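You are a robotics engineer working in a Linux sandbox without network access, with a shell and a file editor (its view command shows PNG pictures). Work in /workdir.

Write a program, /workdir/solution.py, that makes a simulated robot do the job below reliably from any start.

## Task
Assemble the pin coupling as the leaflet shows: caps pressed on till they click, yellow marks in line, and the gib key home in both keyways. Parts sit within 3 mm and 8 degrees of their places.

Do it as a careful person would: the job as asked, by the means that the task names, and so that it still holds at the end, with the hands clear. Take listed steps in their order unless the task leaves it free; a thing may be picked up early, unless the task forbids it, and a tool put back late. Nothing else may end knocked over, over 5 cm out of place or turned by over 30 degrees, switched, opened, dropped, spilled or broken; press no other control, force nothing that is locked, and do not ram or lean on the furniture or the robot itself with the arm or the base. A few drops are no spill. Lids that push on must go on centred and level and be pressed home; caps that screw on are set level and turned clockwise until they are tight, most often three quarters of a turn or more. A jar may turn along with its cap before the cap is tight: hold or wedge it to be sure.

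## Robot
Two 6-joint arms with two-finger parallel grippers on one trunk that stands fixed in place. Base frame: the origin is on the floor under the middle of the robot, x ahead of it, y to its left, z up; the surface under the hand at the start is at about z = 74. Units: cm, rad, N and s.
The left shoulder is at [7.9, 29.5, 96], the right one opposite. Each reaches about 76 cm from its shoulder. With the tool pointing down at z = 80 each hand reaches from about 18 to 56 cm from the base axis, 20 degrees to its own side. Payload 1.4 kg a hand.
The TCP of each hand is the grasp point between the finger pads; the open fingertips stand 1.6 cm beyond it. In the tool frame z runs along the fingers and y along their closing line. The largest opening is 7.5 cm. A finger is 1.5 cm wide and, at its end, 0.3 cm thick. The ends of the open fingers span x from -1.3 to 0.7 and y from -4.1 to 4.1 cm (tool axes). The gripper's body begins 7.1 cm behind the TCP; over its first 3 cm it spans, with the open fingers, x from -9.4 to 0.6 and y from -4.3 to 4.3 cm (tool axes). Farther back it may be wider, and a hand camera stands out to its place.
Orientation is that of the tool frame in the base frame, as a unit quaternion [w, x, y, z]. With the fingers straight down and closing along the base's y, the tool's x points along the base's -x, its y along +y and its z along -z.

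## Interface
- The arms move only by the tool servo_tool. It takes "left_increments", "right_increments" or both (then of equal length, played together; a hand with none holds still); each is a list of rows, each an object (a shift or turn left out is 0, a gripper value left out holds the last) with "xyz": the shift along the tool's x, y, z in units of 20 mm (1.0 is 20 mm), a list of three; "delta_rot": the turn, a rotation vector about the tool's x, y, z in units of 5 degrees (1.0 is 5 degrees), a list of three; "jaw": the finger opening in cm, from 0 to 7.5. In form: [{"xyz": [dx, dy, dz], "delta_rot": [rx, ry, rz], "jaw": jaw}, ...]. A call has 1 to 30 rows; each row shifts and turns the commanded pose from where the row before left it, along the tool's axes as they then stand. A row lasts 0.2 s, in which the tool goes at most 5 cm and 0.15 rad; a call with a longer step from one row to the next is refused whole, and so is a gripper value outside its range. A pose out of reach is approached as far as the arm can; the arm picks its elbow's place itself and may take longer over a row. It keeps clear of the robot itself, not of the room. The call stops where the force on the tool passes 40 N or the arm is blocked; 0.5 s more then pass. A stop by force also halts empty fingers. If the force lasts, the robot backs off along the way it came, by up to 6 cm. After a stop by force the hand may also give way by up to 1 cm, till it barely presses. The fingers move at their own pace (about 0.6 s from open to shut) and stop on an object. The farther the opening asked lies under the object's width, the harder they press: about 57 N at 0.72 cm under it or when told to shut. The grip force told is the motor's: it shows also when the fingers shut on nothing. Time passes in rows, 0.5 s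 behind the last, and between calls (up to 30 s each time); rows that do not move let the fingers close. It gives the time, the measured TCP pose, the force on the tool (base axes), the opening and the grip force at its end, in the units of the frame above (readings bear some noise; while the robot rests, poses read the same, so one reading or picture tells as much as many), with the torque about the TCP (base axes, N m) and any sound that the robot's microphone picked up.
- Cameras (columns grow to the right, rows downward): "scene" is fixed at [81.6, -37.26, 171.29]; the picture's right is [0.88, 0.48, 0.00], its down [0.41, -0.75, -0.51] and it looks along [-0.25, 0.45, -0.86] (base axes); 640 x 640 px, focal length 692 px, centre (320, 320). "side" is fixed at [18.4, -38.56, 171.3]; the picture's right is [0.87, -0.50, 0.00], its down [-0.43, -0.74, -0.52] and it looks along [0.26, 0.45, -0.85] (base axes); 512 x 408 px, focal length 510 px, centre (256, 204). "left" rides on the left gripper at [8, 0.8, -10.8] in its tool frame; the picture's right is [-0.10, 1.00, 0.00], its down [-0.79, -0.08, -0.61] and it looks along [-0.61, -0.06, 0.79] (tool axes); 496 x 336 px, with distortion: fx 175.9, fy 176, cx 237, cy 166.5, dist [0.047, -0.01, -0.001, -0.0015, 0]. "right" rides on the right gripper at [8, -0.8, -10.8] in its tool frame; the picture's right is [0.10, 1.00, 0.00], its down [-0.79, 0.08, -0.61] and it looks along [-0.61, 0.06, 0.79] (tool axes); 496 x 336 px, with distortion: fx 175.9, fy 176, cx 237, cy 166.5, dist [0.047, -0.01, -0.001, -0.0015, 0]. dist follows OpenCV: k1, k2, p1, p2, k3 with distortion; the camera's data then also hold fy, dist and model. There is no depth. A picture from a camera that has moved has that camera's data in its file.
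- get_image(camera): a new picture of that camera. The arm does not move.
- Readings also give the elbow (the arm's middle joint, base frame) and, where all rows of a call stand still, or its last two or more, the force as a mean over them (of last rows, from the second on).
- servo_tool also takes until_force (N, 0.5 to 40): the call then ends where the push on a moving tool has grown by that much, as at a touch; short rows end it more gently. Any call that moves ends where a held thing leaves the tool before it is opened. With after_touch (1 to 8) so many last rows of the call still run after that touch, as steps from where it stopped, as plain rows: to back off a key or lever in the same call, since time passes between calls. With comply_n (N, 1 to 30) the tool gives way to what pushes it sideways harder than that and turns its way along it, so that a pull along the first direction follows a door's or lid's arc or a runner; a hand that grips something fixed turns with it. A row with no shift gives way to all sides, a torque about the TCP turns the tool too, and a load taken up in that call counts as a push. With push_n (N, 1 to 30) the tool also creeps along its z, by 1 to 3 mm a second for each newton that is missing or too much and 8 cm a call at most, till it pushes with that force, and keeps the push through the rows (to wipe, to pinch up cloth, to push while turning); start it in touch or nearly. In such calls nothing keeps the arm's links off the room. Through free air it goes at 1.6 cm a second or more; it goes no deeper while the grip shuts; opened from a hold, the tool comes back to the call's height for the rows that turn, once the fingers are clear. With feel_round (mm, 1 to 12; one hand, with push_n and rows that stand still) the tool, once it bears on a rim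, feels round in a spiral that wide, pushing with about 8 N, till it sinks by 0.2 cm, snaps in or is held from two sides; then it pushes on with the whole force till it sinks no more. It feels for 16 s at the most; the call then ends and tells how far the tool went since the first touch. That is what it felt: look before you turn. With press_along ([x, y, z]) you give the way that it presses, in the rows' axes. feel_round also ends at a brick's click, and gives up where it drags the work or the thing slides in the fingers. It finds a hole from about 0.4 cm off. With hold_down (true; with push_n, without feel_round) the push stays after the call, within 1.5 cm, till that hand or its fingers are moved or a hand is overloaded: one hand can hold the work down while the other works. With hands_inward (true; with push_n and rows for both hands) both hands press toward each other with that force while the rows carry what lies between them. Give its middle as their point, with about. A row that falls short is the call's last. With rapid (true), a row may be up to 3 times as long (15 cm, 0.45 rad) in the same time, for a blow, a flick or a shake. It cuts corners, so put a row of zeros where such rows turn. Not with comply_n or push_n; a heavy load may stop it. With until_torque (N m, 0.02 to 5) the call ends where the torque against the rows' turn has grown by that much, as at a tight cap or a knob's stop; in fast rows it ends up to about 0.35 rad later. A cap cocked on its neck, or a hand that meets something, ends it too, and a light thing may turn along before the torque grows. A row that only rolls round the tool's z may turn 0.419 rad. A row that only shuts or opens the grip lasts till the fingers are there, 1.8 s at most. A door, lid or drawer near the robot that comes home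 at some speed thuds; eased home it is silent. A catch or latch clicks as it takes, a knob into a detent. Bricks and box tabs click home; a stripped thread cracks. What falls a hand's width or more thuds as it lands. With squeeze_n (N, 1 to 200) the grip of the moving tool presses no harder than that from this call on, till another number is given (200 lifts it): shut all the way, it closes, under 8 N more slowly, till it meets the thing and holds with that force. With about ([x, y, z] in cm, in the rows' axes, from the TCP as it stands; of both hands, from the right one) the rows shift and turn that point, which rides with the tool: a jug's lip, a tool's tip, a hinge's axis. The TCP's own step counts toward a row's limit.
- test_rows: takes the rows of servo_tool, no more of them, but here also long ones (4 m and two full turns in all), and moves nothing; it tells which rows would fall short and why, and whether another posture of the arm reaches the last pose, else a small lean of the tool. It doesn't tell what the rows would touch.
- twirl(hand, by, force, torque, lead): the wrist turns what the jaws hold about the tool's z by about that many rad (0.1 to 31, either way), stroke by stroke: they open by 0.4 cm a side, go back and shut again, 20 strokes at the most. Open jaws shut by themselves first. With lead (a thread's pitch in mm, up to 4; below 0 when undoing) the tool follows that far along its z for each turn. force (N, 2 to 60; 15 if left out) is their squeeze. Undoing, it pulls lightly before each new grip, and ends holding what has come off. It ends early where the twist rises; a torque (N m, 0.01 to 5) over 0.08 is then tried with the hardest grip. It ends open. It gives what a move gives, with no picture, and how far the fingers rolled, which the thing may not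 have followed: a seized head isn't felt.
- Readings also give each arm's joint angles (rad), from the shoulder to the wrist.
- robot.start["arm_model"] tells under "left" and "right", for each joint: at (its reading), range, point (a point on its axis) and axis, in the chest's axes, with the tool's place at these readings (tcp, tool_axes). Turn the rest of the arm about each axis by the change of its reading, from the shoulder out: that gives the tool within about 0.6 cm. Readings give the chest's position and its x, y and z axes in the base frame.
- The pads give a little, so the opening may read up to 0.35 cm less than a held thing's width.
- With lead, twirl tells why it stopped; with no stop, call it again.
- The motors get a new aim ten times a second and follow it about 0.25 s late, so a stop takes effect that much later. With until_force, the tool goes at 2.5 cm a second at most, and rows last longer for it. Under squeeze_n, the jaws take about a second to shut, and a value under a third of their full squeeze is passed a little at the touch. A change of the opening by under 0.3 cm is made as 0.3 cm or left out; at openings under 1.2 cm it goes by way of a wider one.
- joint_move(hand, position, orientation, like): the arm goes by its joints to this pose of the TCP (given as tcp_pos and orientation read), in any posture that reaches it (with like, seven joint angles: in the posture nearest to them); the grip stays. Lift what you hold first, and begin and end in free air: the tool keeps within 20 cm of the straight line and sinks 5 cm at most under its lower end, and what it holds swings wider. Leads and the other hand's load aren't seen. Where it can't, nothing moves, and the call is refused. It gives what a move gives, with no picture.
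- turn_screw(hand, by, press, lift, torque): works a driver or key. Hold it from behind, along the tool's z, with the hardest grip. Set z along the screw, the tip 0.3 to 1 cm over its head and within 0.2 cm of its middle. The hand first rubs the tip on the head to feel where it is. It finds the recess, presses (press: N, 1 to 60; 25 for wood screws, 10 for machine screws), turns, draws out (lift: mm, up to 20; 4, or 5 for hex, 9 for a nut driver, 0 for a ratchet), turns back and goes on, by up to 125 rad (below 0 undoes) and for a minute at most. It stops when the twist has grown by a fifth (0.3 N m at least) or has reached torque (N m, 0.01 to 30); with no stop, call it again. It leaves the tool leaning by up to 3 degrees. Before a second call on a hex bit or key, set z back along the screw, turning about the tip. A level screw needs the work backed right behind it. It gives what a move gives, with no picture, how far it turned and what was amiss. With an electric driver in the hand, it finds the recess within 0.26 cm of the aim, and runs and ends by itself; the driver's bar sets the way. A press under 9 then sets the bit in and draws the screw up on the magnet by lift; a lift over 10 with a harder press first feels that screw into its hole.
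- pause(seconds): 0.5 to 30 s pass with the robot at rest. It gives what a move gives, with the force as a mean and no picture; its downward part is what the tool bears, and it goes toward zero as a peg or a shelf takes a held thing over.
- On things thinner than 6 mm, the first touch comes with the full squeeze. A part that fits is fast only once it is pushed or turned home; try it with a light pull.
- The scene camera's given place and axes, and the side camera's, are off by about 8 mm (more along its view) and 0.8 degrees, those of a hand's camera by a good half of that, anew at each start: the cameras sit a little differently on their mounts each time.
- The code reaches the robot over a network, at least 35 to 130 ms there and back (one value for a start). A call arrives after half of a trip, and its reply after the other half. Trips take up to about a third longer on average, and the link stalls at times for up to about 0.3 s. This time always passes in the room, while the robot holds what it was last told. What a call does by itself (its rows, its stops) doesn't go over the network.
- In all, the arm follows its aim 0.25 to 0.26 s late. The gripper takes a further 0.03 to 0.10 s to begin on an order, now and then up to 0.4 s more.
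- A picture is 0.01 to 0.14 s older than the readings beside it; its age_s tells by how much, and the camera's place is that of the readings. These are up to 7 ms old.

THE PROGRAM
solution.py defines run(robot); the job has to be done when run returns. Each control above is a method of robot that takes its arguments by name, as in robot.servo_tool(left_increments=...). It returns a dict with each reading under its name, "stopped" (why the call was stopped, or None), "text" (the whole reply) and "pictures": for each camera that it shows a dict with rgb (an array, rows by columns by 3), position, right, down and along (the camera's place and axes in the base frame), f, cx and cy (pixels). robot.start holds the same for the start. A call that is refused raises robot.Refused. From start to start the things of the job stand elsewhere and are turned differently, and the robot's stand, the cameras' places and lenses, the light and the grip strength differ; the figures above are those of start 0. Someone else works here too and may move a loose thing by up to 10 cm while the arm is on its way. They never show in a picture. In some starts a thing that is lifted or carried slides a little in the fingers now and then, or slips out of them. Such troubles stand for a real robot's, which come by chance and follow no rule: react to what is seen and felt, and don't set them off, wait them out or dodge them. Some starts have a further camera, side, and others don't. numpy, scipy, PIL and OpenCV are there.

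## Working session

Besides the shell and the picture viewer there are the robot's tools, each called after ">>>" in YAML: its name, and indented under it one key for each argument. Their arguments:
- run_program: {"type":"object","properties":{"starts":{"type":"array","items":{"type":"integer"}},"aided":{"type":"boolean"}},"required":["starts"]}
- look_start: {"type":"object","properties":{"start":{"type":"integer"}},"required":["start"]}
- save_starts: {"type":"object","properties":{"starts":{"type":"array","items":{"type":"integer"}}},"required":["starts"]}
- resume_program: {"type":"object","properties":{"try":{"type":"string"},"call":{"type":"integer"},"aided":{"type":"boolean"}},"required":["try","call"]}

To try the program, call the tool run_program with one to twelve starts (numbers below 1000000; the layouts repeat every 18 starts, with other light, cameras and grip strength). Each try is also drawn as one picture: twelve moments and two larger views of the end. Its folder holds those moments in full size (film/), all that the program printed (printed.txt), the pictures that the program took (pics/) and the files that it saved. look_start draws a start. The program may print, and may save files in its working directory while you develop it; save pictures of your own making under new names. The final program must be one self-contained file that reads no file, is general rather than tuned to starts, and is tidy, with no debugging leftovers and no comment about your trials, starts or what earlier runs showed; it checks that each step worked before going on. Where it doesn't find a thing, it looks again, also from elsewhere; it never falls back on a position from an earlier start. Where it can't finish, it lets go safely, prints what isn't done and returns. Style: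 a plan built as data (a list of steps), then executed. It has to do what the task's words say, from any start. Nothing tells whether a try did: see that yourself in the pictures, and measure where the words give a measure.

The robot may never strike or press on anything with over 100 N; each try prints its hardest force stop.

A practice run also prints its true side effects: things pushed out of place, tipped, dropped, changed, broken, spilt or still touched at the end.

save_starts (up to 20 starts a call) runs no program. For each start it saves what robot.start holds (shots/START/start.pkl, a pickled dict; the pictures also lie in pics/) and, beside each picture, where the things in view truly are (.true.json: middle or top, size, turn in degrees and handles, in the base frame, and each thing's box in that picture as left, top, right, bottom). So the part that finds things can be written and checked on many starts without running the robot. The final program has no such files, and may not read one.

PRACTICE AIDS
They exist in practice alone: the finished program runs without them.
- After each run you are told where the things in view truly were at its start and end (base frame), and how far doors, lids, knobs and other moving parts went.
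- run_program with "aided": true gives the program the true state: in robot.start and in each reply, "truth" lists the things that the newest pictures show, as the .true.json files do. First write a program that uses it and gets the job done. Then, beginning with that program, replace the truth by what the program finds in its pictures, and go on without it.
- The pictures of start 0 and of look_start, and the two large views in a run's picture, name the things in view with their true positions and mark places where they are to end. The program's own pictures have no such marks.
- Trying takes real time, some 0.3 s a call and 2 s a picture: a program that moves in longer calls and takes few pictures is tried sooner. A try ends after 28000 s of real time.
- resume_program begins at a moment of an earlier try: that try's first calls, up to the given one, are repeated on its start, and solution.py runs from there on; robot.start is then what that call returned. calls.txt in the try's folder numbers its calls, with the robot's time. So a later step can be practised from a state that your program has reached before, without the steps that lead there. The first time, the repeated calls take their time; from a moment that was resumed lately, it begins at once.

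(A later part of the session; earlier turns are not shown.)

View /workdir/o149.png

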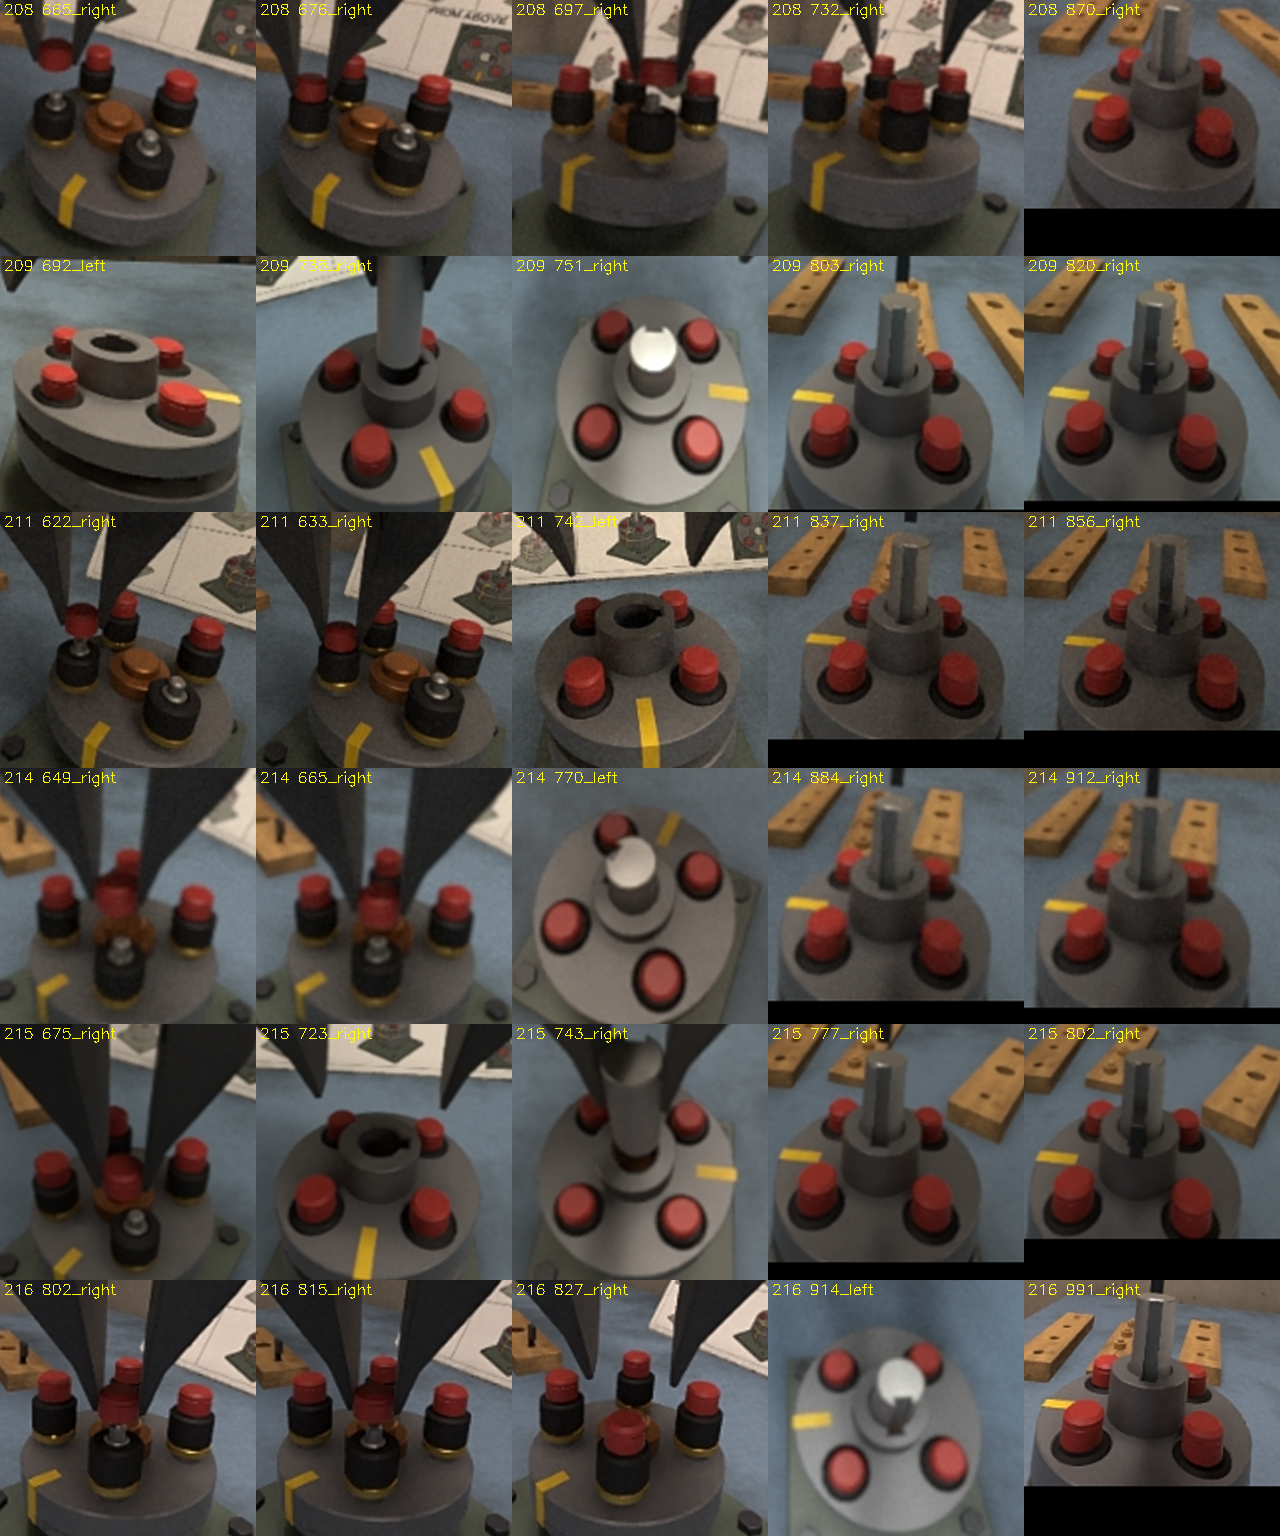

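View /workdir/runs/031_start213/film.png

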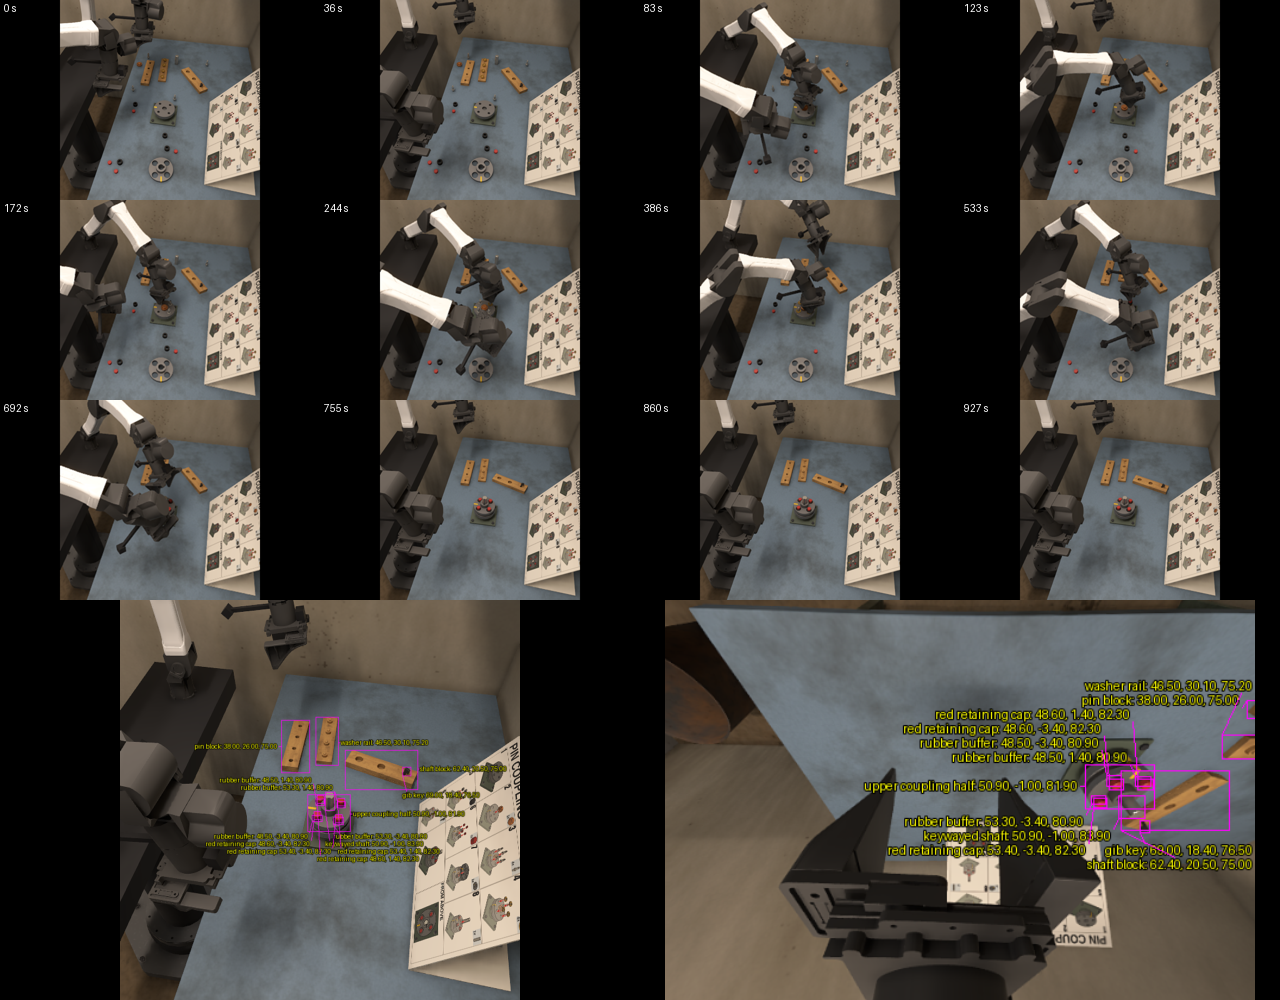

